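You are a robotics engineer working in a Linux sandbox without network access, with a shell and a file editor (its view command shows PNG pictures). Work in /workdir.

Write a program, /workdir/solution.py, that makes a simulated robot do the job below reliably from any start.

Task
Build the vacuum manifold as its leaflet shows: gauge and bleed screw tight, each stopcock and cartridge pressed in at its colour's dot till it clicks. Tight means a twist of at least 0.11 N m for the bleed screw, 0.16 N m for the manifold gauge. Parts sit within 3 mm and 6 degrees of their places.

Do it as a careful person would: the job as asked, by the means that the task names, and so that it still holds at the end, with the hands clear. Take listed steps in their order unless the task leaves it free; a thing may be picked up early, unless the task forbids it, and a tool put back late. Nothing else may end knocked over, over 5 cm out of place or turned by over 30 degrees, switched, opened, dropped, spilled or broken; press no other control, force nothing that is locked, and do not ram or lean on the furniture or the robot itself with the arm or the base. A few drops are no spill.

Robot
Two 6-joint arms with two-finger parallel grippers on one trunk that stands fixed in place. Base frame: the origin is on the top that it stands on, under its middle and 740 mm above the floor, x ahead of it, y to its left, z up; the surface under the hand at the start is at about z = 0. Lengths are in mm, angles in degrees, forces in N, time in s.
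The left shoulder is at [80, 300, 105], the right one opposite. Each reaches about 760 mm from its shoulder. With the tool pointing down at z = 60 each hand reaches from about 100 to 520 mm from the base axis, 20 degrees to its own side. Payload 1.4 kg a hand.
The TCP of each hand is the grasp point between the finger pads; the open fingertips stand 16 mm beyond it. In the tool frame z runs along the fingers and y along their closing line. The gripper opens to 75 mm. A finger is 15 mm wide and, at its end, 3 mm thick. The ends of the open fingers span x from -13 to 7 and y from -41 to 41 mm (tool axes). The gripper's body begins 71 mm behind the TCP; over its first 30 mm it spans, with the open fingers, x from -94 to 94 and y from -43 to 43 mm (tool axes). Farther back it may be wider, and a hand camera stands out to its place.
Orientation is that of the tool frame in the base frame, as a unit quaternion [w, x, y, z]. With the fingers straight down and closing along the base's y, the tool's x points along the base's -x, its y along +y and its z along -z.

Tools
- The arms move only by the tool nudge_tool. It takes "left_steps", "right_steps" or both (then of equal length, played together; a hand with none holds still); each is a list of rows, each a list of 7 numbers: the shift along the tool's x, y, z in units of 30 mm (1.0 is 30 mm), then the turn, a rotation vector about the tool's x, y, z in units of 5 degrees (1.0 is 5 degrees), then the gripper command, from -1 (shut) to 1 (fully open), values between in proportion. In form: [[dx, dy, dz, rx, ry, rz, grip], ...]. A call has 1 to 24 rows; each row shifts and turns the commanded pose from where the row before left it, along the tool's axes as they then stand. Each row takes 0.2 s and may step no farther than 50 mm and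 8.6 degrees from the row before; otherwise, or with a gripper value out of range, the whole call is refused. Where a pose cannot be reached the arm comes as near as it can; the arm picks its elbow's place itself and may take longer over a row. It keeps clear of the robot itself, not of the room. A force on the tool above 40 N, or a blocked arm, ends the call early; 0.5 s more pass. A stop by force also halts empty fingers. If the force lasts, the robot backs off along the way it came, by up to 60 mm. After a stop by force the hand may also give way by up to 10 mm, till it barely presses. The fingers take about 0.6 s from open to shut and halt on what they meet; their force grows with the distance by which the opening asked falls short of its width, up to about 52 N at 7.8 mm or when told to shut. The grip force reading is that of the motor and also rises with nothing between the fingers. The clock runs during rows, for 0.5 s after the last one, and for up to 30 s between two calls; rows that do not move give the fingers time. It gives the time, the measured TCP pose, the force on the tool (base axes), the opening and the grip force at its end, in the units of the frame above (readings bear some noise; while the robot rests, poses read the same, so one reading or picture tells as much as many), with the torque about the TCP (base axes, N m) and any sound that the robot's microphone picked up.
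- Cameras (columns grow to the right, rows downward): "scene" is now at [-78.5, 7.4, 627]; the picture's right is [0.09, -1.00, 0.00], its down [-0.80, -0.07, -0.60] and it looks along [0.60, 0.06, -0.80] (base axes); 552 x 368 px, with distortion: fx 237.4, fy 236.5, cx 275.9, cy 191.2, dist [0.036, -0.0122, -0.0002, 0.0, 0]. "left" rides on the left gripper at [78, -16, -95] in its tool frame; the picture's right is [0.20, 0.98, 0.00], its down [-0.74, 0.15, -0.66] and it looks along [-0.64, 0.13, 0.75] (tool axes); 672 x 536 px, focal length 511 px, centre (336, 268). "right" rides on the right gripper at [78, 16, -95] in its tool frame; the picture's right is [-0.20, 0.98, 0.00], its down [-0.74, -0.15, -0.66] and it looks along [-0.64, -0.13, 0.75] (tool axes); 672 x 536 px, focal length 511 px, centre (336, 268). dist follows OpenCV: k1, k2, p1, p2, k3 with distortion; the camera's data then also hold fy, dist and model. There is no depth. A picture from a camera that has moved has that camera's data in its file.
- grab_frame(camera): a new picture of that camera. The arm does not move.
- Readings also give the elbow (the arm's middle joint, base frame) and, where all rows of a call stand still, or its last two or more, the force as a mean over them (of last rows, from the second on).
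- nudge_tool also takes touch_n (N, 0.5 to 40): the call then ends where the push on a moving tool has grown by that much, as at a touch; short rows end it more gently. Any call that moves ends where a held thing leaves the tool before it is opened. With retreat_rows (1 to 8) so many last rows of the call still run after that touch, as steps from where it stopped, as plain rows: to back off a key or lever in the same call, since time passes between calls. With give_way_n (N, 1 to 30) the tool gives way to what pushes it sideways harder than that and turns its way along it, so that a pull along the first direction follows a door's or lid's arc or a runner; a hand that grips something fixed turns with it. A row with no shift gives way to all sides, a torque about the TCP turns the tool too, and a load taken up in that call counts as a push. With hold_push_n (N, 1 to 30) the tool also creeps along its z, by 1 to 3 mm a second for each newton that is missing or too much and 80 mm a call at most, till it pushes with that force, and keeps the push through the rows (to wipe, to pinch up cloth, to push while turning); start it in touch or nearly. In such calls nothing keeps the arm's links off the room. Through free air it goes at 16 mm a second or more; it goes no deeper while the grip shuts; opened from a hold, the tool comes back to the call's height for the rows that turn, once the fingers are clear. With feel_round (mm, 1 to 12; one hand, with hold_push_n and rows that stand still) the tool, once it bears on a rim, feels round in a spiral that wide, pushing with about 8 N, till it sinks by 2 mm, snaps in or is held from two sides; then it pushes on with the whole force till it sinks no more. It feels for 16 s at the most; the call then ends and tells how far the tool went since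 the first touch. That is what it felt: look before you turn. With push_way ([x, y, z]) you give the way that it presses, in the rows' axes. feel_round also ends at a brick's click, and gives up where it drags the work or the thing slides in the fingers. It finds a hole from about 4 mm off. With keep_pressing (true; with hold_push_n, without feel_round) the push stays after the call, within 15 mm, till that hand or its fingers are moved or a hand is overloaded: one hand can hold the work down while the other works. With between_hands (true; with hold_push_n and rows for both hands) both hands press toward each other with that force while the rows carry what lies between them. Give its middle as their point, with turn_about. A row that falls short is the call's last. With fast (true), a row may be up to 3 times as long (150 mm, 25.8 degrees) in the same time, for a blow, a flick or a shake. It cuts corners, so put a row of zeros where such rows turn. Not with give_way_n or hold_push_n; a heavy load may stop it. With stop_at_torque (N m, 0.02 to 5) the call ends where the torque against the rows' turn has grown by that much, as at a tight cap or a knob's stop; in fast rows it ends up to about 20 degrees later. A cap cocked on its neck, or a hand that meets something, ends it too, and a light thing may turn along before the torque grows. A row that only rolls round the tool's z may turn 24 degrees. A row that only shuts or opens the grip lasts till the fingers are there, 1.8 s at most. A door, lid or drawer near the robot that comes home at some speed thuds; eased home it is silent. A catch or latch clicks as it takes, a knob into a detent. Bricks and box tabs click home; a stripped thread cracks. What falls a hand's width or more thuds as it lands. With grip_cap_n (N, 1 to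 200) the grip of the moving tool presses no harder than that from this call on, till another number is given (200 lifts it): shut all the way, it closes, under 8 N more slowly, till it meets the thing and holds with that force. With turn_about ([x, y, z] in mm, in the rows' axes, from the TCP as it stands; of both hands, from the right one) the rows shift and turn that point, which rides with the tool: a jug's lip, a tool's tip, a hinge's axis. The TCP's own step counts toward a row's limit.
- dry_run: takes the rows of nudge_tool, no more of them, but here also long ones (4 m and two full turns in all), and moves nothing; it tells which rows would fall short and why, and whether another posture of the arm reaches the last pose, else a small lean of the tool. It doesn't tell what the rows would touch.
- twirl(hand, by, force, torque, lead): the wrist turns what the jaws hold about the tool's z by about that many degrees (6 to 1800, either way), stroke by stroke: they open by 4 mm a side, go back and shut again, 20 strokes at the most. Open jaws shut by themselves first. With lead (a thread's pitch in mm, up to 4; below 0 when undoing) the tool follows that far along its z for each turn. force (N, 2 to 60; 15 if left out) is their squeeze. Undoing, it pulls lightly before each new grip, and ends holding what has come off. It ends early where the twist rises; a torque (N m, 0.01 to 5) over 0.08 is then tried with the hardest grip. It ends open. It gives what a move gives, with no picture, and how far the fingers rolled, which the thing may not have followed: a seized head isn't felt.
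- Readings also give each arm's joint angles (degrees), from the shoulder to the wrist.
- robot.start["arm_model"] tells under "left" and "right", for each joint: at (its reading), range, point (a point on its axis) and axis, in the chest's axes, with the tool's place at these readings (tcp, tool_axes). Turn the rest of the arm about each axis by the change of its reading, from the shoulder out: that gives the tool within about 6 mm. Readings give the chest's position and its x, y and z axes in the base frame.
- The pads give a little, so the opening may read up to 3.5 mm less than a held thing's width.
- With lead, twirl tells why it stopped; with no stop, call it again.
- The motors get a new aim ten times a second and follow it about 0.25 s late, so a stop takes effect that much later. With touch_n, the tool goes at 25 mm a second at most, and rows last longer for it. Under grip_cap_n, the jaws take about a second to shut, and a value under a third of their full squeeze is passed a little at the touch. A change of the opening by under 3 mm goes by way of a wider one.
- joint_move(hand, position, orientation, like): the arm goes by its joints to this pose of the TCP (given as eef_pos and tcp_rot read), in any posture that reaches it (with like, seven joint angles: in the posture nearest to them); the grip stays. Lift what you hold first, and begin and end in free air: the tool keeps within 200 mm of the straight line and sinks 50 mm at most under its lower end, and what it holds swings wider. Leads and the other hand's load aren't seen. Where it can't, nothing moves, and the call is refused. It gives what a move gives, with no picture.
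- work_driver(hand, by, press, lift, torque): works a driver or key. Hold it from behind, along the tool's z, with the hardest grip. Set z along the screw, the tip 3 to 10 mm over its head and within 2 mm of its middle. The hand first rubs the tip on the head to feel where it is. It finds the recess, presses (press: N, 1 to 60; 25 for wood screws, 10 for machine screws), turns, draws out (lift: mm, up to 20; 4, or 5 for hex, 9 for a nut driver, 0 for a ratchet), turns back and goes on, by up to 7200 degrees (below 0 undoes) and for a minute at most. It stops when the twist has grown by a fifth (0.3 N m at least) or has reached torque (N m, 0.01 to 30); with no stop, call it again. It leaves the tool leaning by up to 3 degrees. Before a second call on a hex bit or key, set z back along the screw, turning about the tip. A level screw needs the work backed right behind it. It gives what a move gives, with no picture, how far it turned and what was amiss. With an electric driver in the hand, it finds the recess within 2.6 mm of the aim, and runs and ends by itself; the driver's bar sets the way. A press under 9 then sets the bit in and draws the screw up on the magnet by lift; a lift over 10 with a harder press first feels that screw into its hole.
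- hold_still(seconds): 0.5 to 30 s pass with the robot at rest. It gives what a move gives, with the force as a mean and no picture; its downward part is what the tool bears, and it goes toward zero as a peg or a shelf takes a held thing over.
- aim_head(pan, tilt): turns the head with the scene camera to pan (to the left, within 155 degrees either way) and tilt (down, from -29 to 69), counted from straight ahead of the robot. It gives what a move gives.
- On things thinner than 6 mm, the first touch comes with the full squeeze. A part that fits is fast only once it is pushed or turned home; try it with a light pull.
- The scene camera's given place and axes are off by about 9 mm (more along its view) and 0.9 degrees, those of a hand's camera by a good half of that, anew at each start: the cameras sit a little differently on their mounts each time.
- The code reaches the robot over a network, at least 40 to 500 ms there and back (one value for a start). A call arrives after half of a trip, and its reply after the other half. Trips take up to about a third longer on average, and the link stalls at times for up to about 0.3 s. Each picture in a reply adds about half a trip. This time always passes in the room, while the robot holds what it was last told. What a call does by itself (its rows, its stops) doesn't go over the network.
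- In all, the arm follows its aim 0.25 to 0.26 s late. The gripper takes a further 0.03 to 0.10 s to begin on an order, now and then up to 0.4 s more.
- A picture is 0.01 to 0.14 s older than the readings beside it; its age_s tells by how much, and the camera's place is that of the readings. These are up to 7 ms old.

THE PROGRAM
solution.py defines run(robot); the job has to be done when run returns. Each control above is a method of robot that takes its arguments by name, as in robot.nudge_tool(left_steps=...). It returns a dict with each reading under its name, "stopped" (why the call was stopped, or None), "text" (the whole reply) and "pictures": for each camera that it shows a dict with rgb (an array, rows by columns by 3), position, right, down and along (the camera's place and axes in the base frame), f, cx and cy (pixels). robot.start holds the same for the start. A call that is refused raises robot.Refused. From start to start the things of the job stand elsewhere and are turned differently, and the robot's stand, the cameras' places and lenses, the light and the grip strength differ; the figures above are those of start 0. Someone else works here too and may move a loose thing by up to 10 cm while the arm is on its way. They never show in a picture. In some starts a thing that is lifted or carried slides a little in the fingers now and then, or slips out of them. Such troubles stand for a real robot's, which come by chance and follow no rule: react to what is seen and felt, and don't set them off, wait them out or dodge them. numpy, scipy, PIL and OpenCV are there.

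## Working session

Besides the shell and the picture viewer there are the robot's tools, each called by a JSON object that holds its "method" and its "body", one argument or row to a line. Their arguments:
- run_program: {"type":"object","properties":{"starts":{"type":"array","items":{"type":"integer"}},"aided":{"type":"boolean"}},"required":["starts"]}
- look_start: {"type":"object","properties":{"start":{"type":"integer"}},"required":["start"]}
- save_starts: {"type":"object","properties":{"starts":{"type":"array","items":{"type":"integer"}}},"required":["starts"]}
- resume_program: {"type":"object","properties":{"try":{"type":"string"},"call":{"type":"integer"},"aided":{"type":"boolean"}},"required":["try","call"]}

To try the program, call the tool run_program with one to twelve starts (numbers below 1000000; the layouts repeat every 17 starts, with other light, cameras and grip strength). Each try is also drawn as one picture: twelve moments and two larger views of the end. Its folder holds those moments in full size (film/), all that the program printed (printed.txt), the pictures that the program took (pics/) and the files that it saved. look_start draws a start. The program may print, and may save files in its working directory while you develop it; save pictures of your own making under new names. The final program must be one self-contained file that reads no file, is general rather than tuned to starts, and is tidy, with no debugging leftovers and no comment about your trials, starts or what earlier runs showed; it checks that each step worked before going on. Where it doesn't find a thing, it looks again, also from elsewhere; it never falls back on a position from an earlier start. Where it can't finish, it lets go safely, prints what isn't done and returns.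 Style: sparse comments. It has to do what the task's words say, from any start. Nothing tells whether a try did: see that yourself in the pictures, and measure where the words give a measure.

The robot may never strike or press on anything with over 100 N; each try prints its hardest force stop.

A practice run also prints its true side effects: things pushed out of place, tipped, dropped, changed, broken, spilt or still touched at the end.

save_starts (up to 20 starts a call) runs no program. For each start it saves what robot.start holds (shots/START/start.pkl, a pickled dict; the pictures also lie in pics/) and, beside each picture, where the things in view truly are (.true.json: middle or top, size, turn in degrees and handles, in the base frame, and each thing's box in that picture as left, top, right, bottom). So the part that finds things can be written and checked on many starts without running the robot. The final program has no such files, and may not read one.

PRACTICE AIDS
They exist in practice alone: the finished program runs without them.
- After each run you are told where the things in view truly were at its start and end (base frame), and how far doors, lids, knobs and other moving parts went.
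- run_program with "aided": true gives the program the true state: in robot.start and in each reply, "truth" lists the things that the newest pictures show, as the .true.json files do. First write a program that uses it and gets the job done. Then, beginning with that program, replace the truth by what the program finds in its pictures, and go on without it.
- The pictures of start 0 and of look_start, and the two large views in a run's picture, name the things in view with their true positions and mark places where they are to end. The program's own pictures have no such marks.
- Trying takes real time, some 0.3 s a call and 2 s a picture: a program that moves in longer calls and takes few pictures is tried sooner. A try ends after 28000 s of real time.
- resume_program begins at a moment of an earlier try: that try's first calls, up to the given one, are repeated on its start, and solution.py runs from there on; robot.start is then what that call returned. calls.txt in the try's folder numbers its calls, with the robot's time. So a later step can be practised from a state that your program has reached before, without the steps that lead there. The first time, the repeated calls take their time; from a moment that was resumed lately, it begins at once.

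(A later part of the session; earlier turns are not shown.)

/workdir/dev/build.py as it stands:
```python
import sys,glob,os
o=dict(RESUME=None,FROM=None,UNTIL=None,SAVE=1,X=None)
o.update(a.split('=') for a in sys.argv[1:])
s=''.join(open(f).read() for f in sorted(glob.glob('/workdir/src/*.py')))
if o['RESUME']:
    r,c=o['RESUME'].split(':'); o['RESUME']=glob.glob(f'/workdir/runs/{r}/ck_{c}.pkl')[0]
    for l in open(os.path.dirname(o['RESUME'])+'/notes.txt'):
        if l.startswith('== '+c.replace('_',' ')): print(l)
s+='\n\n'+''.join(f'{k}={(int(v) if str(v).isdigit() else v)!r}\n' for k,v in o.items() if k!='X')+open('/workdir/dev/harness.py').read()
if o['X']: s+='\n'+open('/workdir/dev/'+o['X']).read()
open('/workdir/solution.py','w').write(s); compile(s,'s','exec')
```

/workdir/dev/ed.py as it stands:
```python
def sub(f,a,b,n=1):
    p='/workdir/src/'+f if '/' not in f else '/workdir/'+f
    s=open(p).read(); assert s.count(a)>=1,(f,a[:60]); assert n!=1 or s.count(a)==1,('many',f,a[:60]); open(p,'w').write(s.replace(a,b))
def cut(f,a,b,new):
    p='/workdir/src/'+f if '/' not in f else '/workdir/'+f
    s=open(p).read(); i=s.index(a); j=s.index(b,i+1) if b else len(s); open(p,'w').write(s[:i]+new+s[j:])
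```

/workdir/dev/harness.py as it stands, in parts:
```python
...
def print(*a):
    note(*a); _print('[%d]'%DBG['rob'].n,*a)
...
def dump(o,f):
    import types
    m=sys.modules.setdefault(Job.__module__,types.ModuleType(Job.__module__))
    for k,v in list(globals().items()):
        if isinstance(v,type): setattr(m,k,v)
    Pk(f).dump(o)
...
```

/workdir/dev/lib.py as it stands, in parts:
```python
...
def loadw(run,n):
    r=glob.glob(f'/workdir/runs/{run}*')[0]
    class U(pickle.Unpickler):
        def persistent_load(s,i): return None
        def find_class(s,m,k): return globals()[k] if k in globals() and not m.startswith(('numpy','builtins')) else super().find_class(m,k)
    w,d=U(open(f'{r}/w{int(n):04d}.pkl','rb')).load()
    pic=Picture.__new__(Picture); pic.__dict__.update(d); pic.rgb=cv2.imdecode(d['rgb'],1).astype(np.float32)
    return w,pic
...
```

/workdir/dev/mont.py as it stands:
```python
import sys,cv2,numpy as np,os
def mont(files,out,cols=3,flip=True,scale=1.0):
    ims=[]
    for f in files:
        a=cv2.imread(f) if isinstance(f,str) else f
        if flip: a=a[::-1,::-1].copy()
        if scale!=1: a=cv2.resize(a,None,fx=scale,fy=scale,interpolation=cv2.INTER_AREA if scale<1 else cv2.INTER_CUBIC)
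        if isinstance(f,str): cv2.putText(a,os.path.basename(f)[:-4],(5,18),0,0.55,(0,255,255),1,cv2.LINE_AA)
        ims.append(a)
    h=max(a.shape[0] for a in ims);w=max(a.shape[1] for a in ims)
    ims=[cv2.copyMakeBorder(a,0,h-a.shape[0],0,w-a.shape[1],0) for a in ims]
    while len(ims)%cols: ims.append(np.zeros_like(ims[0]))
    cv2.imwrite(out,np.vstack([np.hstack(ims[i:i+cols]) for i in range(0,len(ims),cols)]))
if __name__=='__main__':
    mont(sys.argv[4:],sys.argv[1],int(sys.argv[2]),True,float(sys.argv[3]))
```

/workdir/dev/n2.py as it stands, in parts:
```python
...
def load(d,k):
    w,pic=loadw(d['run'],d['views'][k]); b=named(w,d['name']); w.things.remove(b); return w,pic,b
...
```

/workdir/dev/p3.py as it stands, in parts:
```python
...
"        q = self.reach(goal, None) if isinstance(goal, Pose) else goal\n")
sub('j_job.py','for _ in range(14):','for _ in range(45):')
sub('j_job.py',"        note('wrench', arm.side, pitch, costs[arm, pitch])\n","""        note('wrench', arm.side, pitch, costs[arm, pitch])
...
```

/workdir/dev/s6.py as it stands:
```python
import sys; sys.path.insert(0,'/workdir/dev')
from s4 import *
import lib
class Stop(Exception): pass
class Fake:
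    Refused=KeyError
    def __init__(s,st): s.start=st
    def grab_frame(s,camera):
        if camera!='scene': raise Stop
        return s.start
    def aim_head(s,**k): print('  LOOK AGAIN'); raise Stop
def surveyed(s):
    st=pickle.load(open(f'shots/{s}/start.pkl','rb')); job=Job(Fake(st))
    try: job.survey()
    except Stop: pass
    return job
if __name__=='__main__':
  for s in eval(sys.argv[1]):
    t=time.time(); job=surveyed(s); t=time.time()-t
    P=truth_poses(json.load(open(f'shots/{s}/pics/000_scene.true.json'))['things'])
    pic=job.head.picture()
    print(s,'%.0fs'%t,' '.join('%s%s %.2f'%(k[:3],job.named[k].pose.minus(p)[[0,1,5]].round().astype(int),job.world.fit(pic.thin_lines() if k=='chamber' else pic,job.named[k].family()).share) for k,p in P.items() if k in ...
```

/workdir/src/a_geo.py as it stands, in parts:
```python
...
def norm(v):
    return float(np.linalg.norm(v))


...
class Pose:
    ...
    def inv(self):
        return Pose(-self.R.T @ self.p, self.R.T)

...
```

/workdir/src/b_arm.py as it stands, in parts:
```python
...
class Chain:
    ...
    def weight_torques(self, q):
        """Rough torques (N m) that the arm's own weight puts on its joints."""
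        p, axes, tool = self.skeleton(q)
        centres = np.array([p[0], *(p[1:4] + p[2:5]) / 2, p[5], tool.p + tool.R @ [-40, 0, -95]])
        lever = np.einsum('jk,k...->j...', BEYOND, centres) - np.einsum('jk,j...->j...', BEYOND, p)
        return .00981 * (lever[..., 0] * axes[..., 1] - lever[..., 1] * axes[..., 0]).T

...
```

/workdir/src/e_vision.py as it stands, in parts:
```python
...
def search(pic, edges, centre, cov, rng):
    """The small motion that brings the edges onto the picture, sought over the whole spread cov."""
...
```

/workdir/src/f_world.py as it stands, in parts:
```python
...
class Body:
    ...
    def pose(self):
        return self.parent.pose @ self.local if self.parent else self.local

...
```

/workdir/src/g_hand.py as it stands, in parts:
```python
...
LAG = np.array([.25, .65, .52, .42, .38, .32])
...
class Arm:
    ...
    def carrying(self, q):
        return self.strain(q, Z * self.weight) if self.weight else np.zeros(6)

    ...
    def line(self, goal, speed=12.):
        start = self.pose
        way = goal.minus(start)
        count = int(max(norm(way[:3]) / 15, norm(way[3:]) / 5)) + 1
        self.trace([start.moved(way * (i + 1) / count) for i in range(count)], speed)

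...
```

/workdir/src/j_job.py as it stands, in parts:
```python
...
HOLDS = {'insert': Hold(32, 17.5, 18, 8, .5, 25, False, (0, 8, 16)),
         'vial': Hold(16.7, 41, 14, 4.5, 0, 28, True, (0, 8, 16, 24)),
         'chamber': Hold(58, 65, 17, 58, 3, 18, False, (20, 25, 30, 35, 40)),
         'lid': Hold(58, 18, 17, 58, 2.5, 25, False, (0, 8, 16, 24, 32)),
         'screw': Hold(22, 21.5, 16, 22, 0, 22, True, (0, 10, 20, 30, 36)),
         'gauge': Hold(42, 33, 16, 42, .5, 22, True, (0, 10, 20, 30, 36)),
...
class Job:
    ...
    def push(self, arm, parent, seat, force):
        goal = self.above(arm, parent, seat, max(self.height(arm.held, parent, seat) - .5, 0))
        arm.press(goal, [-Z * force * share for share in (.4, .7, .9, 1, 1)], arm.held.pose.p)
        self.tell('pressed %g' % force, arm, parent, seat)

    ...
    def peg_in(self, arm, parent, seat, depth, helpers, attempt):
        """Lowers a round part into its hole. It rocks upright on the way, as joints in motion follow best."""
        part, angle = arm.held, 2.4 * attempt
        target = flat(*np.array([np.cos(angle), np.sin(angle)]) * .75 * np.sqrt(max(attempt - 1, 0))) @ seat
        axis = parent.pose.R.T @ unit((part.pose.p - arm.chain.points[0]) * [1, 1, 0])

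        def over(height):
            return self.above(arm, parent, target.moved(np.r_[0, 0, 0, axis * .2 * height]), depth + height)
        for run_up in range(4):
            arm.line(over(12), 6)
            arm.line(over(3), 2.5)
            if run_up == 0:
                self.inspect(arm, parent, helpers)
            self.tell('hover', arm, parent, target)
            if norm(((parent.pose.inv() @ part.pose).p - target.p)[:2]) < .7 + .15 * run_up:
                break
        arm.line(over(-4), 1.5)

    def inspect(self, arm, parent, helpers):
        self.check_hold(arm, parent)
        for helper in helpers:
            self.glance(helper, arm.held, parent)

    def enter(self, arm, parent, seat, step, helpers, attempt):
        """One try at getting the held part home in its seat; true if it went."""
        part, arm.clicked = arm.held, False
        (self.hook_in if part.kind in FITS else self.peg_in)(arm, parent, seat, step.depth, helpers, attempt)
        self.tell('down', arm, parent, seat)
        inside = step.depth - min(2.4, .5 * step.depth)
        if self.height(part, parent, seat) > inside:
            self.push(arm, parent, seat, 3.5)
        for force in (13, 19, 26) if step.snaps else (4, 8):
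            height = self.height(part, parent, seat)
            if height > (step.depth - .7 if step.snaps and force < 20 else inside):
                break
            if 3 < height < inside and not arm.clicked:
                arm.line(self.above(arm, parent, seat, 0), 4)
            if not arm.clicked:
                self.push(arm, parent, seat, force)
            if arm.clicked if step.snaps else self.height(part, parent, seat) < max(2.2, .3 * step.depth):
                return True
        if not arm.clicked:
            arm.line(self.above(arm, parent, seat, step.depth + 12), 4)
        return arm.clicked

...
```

View /workdir/v/a.png

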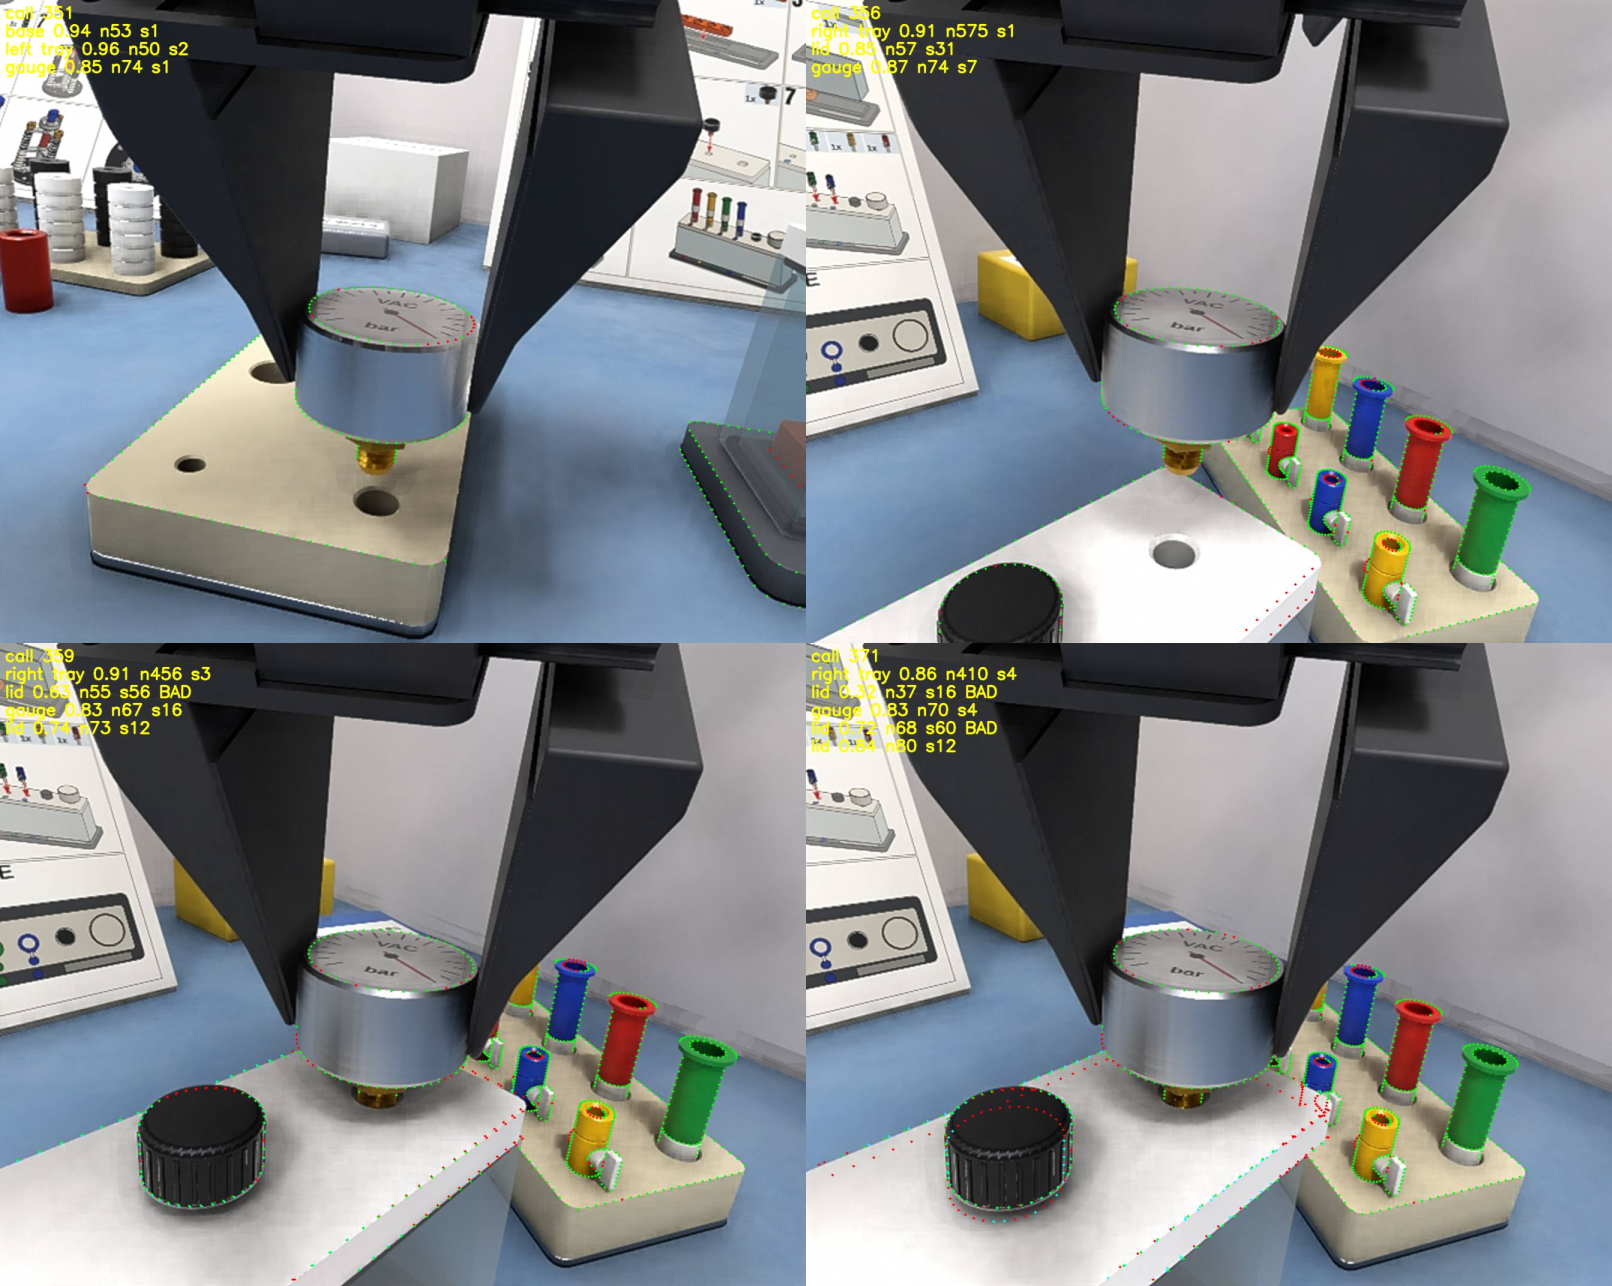

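```bash
cd /workdir; python - <<'E'
import pickle,numpy as np,glob,re
np.set_printoptions(precision=2,suppress=True,linewidth=200)
log,AIMS,FIT=pickle.load(open('/workdir/runs/022_start68/log.pkl','rb'))
for a in AIMS:
    if 354<=a[0]<=358: print(a[0],a[1],'aim',a[2],'q',a[3],'d',a[2]-a[3])
for n,name,k,r in log:
    if n in(357,358): print(n,np.array(k['left_steps'])[:,:6]*[30,30,30,5,5,5])
import collections
H=collections.defaultdict(list)
for f in sorted(glob.glob('/workdir/runs/022*/notes.txt')+glob.glob('/workdir/runs/019*/notes.txt')):
    part=None; first=True
    for l in open(f):
        if l.startswith('=='): part=l.split(' call')[0].split()[-1]; part='vial' if part.isdigit() else part
        m=re.search(r'hover \[(.*?)\]',l)
        if m and part in('vial','screw','gauge','stopcock','cartridge'): H[part].append(float(m.group(1).split()[2])-{'vial':21,'screw':6.7,'gauge':7.7,'stopcock':24,'cartridge':11.4}[part])
for k,v in H.items(): print(k,len(v),np.percentile(v,[0,2,10,50,90,98,100]))
E
```

```text
354 left aim [62.07 36.85 50.32 58.07 90.42  4.86] q [61.56 36.86 50.11 58.74 90.67  4.61] d [ 0.51 -0.01  0.21 -0.67 -0.26  0.25]
355 left aim [62.07 36.85 50.32 58.07 90.42  4.86] q [61.73 36.87 50.01 58.73 90.69  4.6 ] d [ 0.33 -0.02  0.31 -0.66 -0.27  0.25]
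357 left aim [63.22 36.94 52.01 57.9  93.64  4.14] q [62.96 37.06 51.14 58.67 93.11  4.39] d [ 0.26 -0.12  0.87 -0.77  0.53 -0.25]
358 left aim [61.54 35.21 55.95 55.07 90.83  4.98] q [61.88 36.65 55.39 55.72 91.27  4.81] d [-0.34 -1.44  0.56 -0.65 -0.45  0.18]
357 [[ 1.31  1.88  1.31 -0.96  0.18  0.09]
 [ 1.96 -0.57  1.29 -0.43  0.29  0.25]
 [ 2.93 -0.4   1.9  -0.65  0.44  0.99]
 [ 1.94 -0.61  1.24 -0.43  0.29  0.26]
 [ 0.97 -0.31  0.61 -0.22  0.15  0.13]
 [ 0.    0.    0.    0.    0.    0.  ]]
358 [[ 0.75  0.05  1.48  0.05  0.13 -0.03]
 [-3.27  4.94 -5.89  0.7  -0.79 -0.81]
 [ 0.77  0.29  1.01  0.17  0.03 -0.12]
 [ 0.78 -0.17  1.    0.17  0.03 -0.72]
 [ 0.79  0.31  0.99  0.17  0.03 -0.12]
 [ 0.8   0.32  0.99  0.17  0.03 -0.12]
 [ 0.81  0.32  0.98  0.17  0.03 -0.12]
 [ 0.82  0.33  0.98  0.17  0.03 -0.12]
 [ 0.55  0.22  0.65  0.11  0.02 -0.08]
 [ 0.28  0.11  0.32  0.06  0.01 -0.04]
 [ 0.    0.    0.    0.    0.    0.  ]]
vial 186 [-3.4  -2.72 -2.05 -0.5   1.3   2.33  2.7 ]
screw 46 [-4.7  -3.98 -3.3  -1.65  0.45  1.2   1.2 ]
gauge 73 [-9.1  -8.82 -6.98 -1.6   0.16  1.16  1.4 ]
stopcock 163 [-4.3  -3.63 -2.38 -0.4   1.28  2.    2.3 ]
cartridge 265 [-3.7 -2.7 -2.2 -0.8  0.6  1.3  2.1]
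```

```bash
cd /workdir; cat > dev/g1.py <<'E'
import sys; sys.path.insert(0,'/workdir/dev')
from lib import *
w,_=loadw('020_start36',731); arms={a.side:a for a in w.arms}
rows=[]
for i,f in enumerate(sorted(glob.glob('runs/022*/log.pkl')+glob.glob('runs/019*/log.pkl'))):
    log,AIMS,_=pickle.load(open(f,'rb')); name={n:(nm,k) for n,nm,k,r in log}; last={}
    for a in AIMS:
        n,side,aim,q,ft,held=a[:6]; arm=arms[side]
        if side in last and name[n][0]=='nudge_tool' and len(name[n][1])==1:
            step=q-last[side]; arm.weight=HOLDS[held.split()[0] if held.startswith('vial') else held.split()[-1]].weight if held else 0
            rows.append((i,side=='left',*step,*(aim-q-arm.carrying(q)),*arm.chain.weight_torques(q),len(list(name[n][1].values())[0])))
        last[side]=q
R=np.array(rows); pickle.dump(R,open('/tmp/R.pkl','wb'))
for j in range(6):
    m=(np.abs(R[:,2+j])>.6)&(np.abs(R[:,2+j])<12)&(np.abs(R[:,8+j])<3)&(R[:,20]>3)
    s=np.sign(R[m,2+j]); d=R[m,8+j]; t=R[m,14+j]; A=np.c_[s,s*np.abs(t),np.ones(m.sum()),t]
    c=np.linalg.lstsq(A,d,rcond=None)[0]; print(j,m.sum(),'tau %.1f..%.1f'%tuple(np.percentile(t,[2,98])),c,'sd const %.2f fit %.2f'%((d-s*LAG[j]).std(),(d-A@c).std()),end=' ')
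    cs=[];res=[]
    for i in np.unique(R[:,0]):
        for sd in (0,1):
            k=(R[m,0]==i)&(R[m,1]==sd)
            if k.sum()>15:
                B=np.c_[(A[k]@(c*[1,1,0,0])),t[k] if j in(1,2,3) else np.ones(k.sum())]; e=np.linalg.lstsq(B,d[k],rcond=None)[0]; cs.append(e); res+=list(d[k]-B@e)
    print('per arm',np.mean(cs,0),np.std(cs,0),'sd %.2f'%np.std(res))
E
python dev/g1.py
```

```text
0 2502 tau 0.0..0.0 [0.28 0.   0.01 0.  ] sd const 0.18 fit 0.18 per arm [0.99 0.01] [0.12 0.03] sd 0.17
1 2962 tau 1.5..11.6 [ 0.15  0.06  0.   -0.01] sd const 0.54 fit 0.51 per arm [ 1.   -0.01] [0.15 0.01] sd 0.49
2 4413 tau 5.0..5.9 [-0.06  0.1   0.14 -0.02] sd const 0.50 fit 0.50 per arm [ 1.03 -0.  ] [0.18 0.02] sd 0.48
3 4762 tau -0.0..0.9 [ 0.34  0.17 -0.12  0.09] sd const 0.38 fit 0.38 per arm [ 1.   -0.12] [0.11 0.1 ] sd 0.37
4 3406 tau -0.2..0.2 [ 0.34  0.86  0.02 -0.41] sd const 0.32 fit 0.31 per arm [1.03 0.01] [0.18 0.05] sd 0.31
5 1972 tau -0.0..0.0 [  0.6  -72.03   0.26  85.05] sd const 0.72 fit 0.67 per arm [0.95 0.17] [0.46 0.23] sd 0.59
```

```bash
cd /workdir; cat > /tmp/p.py <<'E'
import sys; sys.path.insert(0,'/workdir/dev')
from ed import *
sub('j_job.py','''            if norm(((parent.pose.inv() @ part.pose).p - target.p)[:2]) < .7 + .15 * run_up:
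                break
        arm.line(over(-4), 1.5)
''','''            *off, height = (parent.pose.inv() @ part.pose).p - target.p - Z * depth
            if norm(off) < .7 + .15 * run_up or height < -1.2:
                break
        arm.line(over(min(height, -4)), 1.5)
''')
sub('j_job.py','''            self.push(arm, parent, seat, 3.5)
''','''            self.push(arm, parent, seat, 3.5)
            if step.tight:  # a thread that has caught must not be lifted again: it would take the lid along
                self.inspect(arm, parent, helpers)
''')
E
python /tmp/p.py; for r in runs/022_start{36,62,69,71,72,73,74,76,77}; do echo "$r: $(grep -c ' down ' $r/notes.txt) downs, $(grep -c hover $r/notes.txt) hovers, $(grep -c stroke $r/notes.txt) strokes; $(grep -c 'trying again\|moved' $r/notes.txt) troubles; pressed: $(grep -o 'pressed [0-9.]*' $r/notes.txt | sort | uniq -c | awk '{printf "%sx%s ",$1,$3}') | $(grep -h 'heard' $r/notes.txt | sed 's/.*heard: //' | sort | uniq -c | tr -s ' \n' ' ')"; grep -h ' hold ' $r/notes.txt | sed 's/.*hold //' | awk '{printf "%s/%s ",$1,$4}'; echo; grep -h 'left at' $r/notes.txt | grep False; grep -h '<' $r/notes.txt | grep -v 'heard\|torque grew' | cut -c1-200; done
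```

```text
runs/022_start36: 18 downs, 32 hovers, 21 strokes; 0 troubles; pressed: 8x13 6x3.5 9x4  |  8 snap 
1.1/0.19] 1.1/0.19] 1.2/0.22] 1.1/0.17] 1.2/0.17] 1.0/0.24] 0.3/0.33] 1.6/0.21] 1.5/0.29] 1.5/0.28] 1.2/0.25] 1.2/0.29] 1.0/0.33] 1.1/0.32] 0.8/0.29] 1.0/0.29] 0.7/0.31] 0.9/0.3] 0.9/0.31] 0.7/0.31] 0.8/0.37] 0.0/0.45] 
runs/022_start62: 17 downs, 25 hovers, 21 strokes; 0 troubles; pressed: 8x13 5x3.5 9x4  |  8 snap 
1.0/0.32] 0.5/0.4] 0.5/0.39] 0.5/0.41] 0.5/0.46] 0.1/0.51] 1.6/0.26] 1.3/0.29] 1.0/0.26] 0.9/0.24] 0.7/0.31] 0.7/0.28] 0.9/0.31] 0.6/0.3] 0.9/0.33] 0.9/0.33] 0.7/0.31] 0.8/0.3] 0.6/0.31] 0.5/0.31] 0.5/0.31] 0.5/0.33] 0.9/0.31] 0.2/0.46] 
runs/022_start69: 17 downs, 28 hovers, 21 strokes; 0 troubles; pressed: 8x13 5x3.5 9x4  |  8 snap 
2.5/-0.01] 1.9/0.22] 0.4/0.44] 1.1/0.27] 0.9/0.25] 0.9/0.3] 1.1/0.27] 1.0/0.27] 1.0/0.3] 0.7/0.31] 1.1/0.32] 1.0/0.3] 0.8/0.36] 0.9/0.3] 0.1/0.45] 
runs/022_start71: 17 downs, 34 hovers, 21 strokes; 0 troubles; pressed: 7x13 5x3.5 9x4  |  8 snap 
1.2/0.39] 0.4/0.48] 1.4/0.22] 1.5/0.25] 1.3/0.26] 1.1/0.29] 1.2/0.28] 0.9/0.28] 0.9/0.33] 1.1/0.31] 0.9/0.34] 0.9/0.28] 0.9/0.32] 0.9/0.34] 0.9/0.35] 0.1/0.48] 
runs/022_start72: 17 downs, 37 hovers, 21 strokes; 0 troubles; pressed: 8x13 5x3.5 9x4  |  8 snap 
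0.8/0.4] 0.4/0.48] 1.5/0.23] 1.0/0.29] 1.0/0.3] 0.9/0.27] 0.8/0.28] 0.8/0.32] 0.9/0.28] 0.6/0.31] 0.8/0.32] 0.7/0.3] 0.6/0.26] 0.7/0.27] 0.7/0.28] 0.8/0.28] 0.7/0.3] 0.0/0.36] 
runs/022_start73: 17 downs, 31 hovers, 21 strokes; 0 troubles; pressed: 7x13 5x3.5 9x4  |  8 snap 
1.2/0.32] 0.2/0.48] 1.5/0.29] 1.0/0.26] 0.8/0.32] 0.8/0.27] 0.9/0.26] 0.9/0.31] 0.6/0.32] 0.8/0.35] 0.7/0.32] 0.7/0.31] 1.0/0.32] 0.7/0.34] 0.9/0.34] 0.0/0.45] 
runs/022_start74: 17 downs, 34 hovers, 21 strokes; 0 troubles; pressed: 7x13 5x3.5 9x4  |  8 snap 
0.9/0.42] 0.5/0.5] 0.5/0.43] 0.5/0.49] 0.4/0.42] 1.4/0.34] 1.1/0.3] 1.0/0.32] 1.3/0.33] 1.2/0.32] 0.9/0.38] 0.1/0.54] 
runs/022_start76: 17 downs, 39 hovers, 21 strokes; 0 troubles; pressed: 8x13 5x3.5 9x4  |  8 snap 
1.1/0.37] 0.5/0.47] 0.8/0.45] 0.6/0.45] 0.5/0.41] 0.7/0.44] 0.3/0.44] 1.4/0.3] 1.0/0.28] 1.0/0.31] 0.9/0.34] 0.8/0.29] 0.9/0.35] 0.9/0.32] 0.9/0.33] 0.9/0.29] 0.8/0.3] 0.3/0.45] 
runs/022_start77: 19 downs, 29 hovers, 21 strokes; 0 troubles; pressed: 6x13 9x3.5 9x4  |  8 snap 
0.9/0.37] 0.1/0.47] 1.2/0.23] 0.9/0.3] 0.8/0.31] 0.8/0.31] 0.8/0.33] 0.7/0.28] 0.9/0.31] 0.8/0.31] 0.9/0.31] 0.2/0.41] 
```

```bash
cd /workdir; sed -i "s/^PLAN=.*/PLAN=lambda c:[('insert',.15),('vial 1',.3),('chamber',.4),('lid',.4),('screw',.5),('gauge',.4),(c+' stopcock',.85),(c+' cartridge',.5)]/" dev/xe.py; rm -rf runs/00* runs/010* runs/015*/w*.pkl; mkdir -p old/src_7; cp src/*.py old/src_7/; python dev/build.py X=xe.py; OMP_NUM_THREADS=1 timeout 500 python dev/smoke.py 30 2>&1 | tail -3; OMP_NUM_THREADS=1 python dev/dry.py "[0]"
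```

```text
smoke ok
0 74s 264 in:l0 v1:l8 v2:l8 v3:l0 v4:l0 ch:l30 li:r8 sc:l20 ga:l30 rs:r20 ys:r20 gs:r10 bs:r10 rc:r20 yc:r20 gc:r20 bc:r20
```

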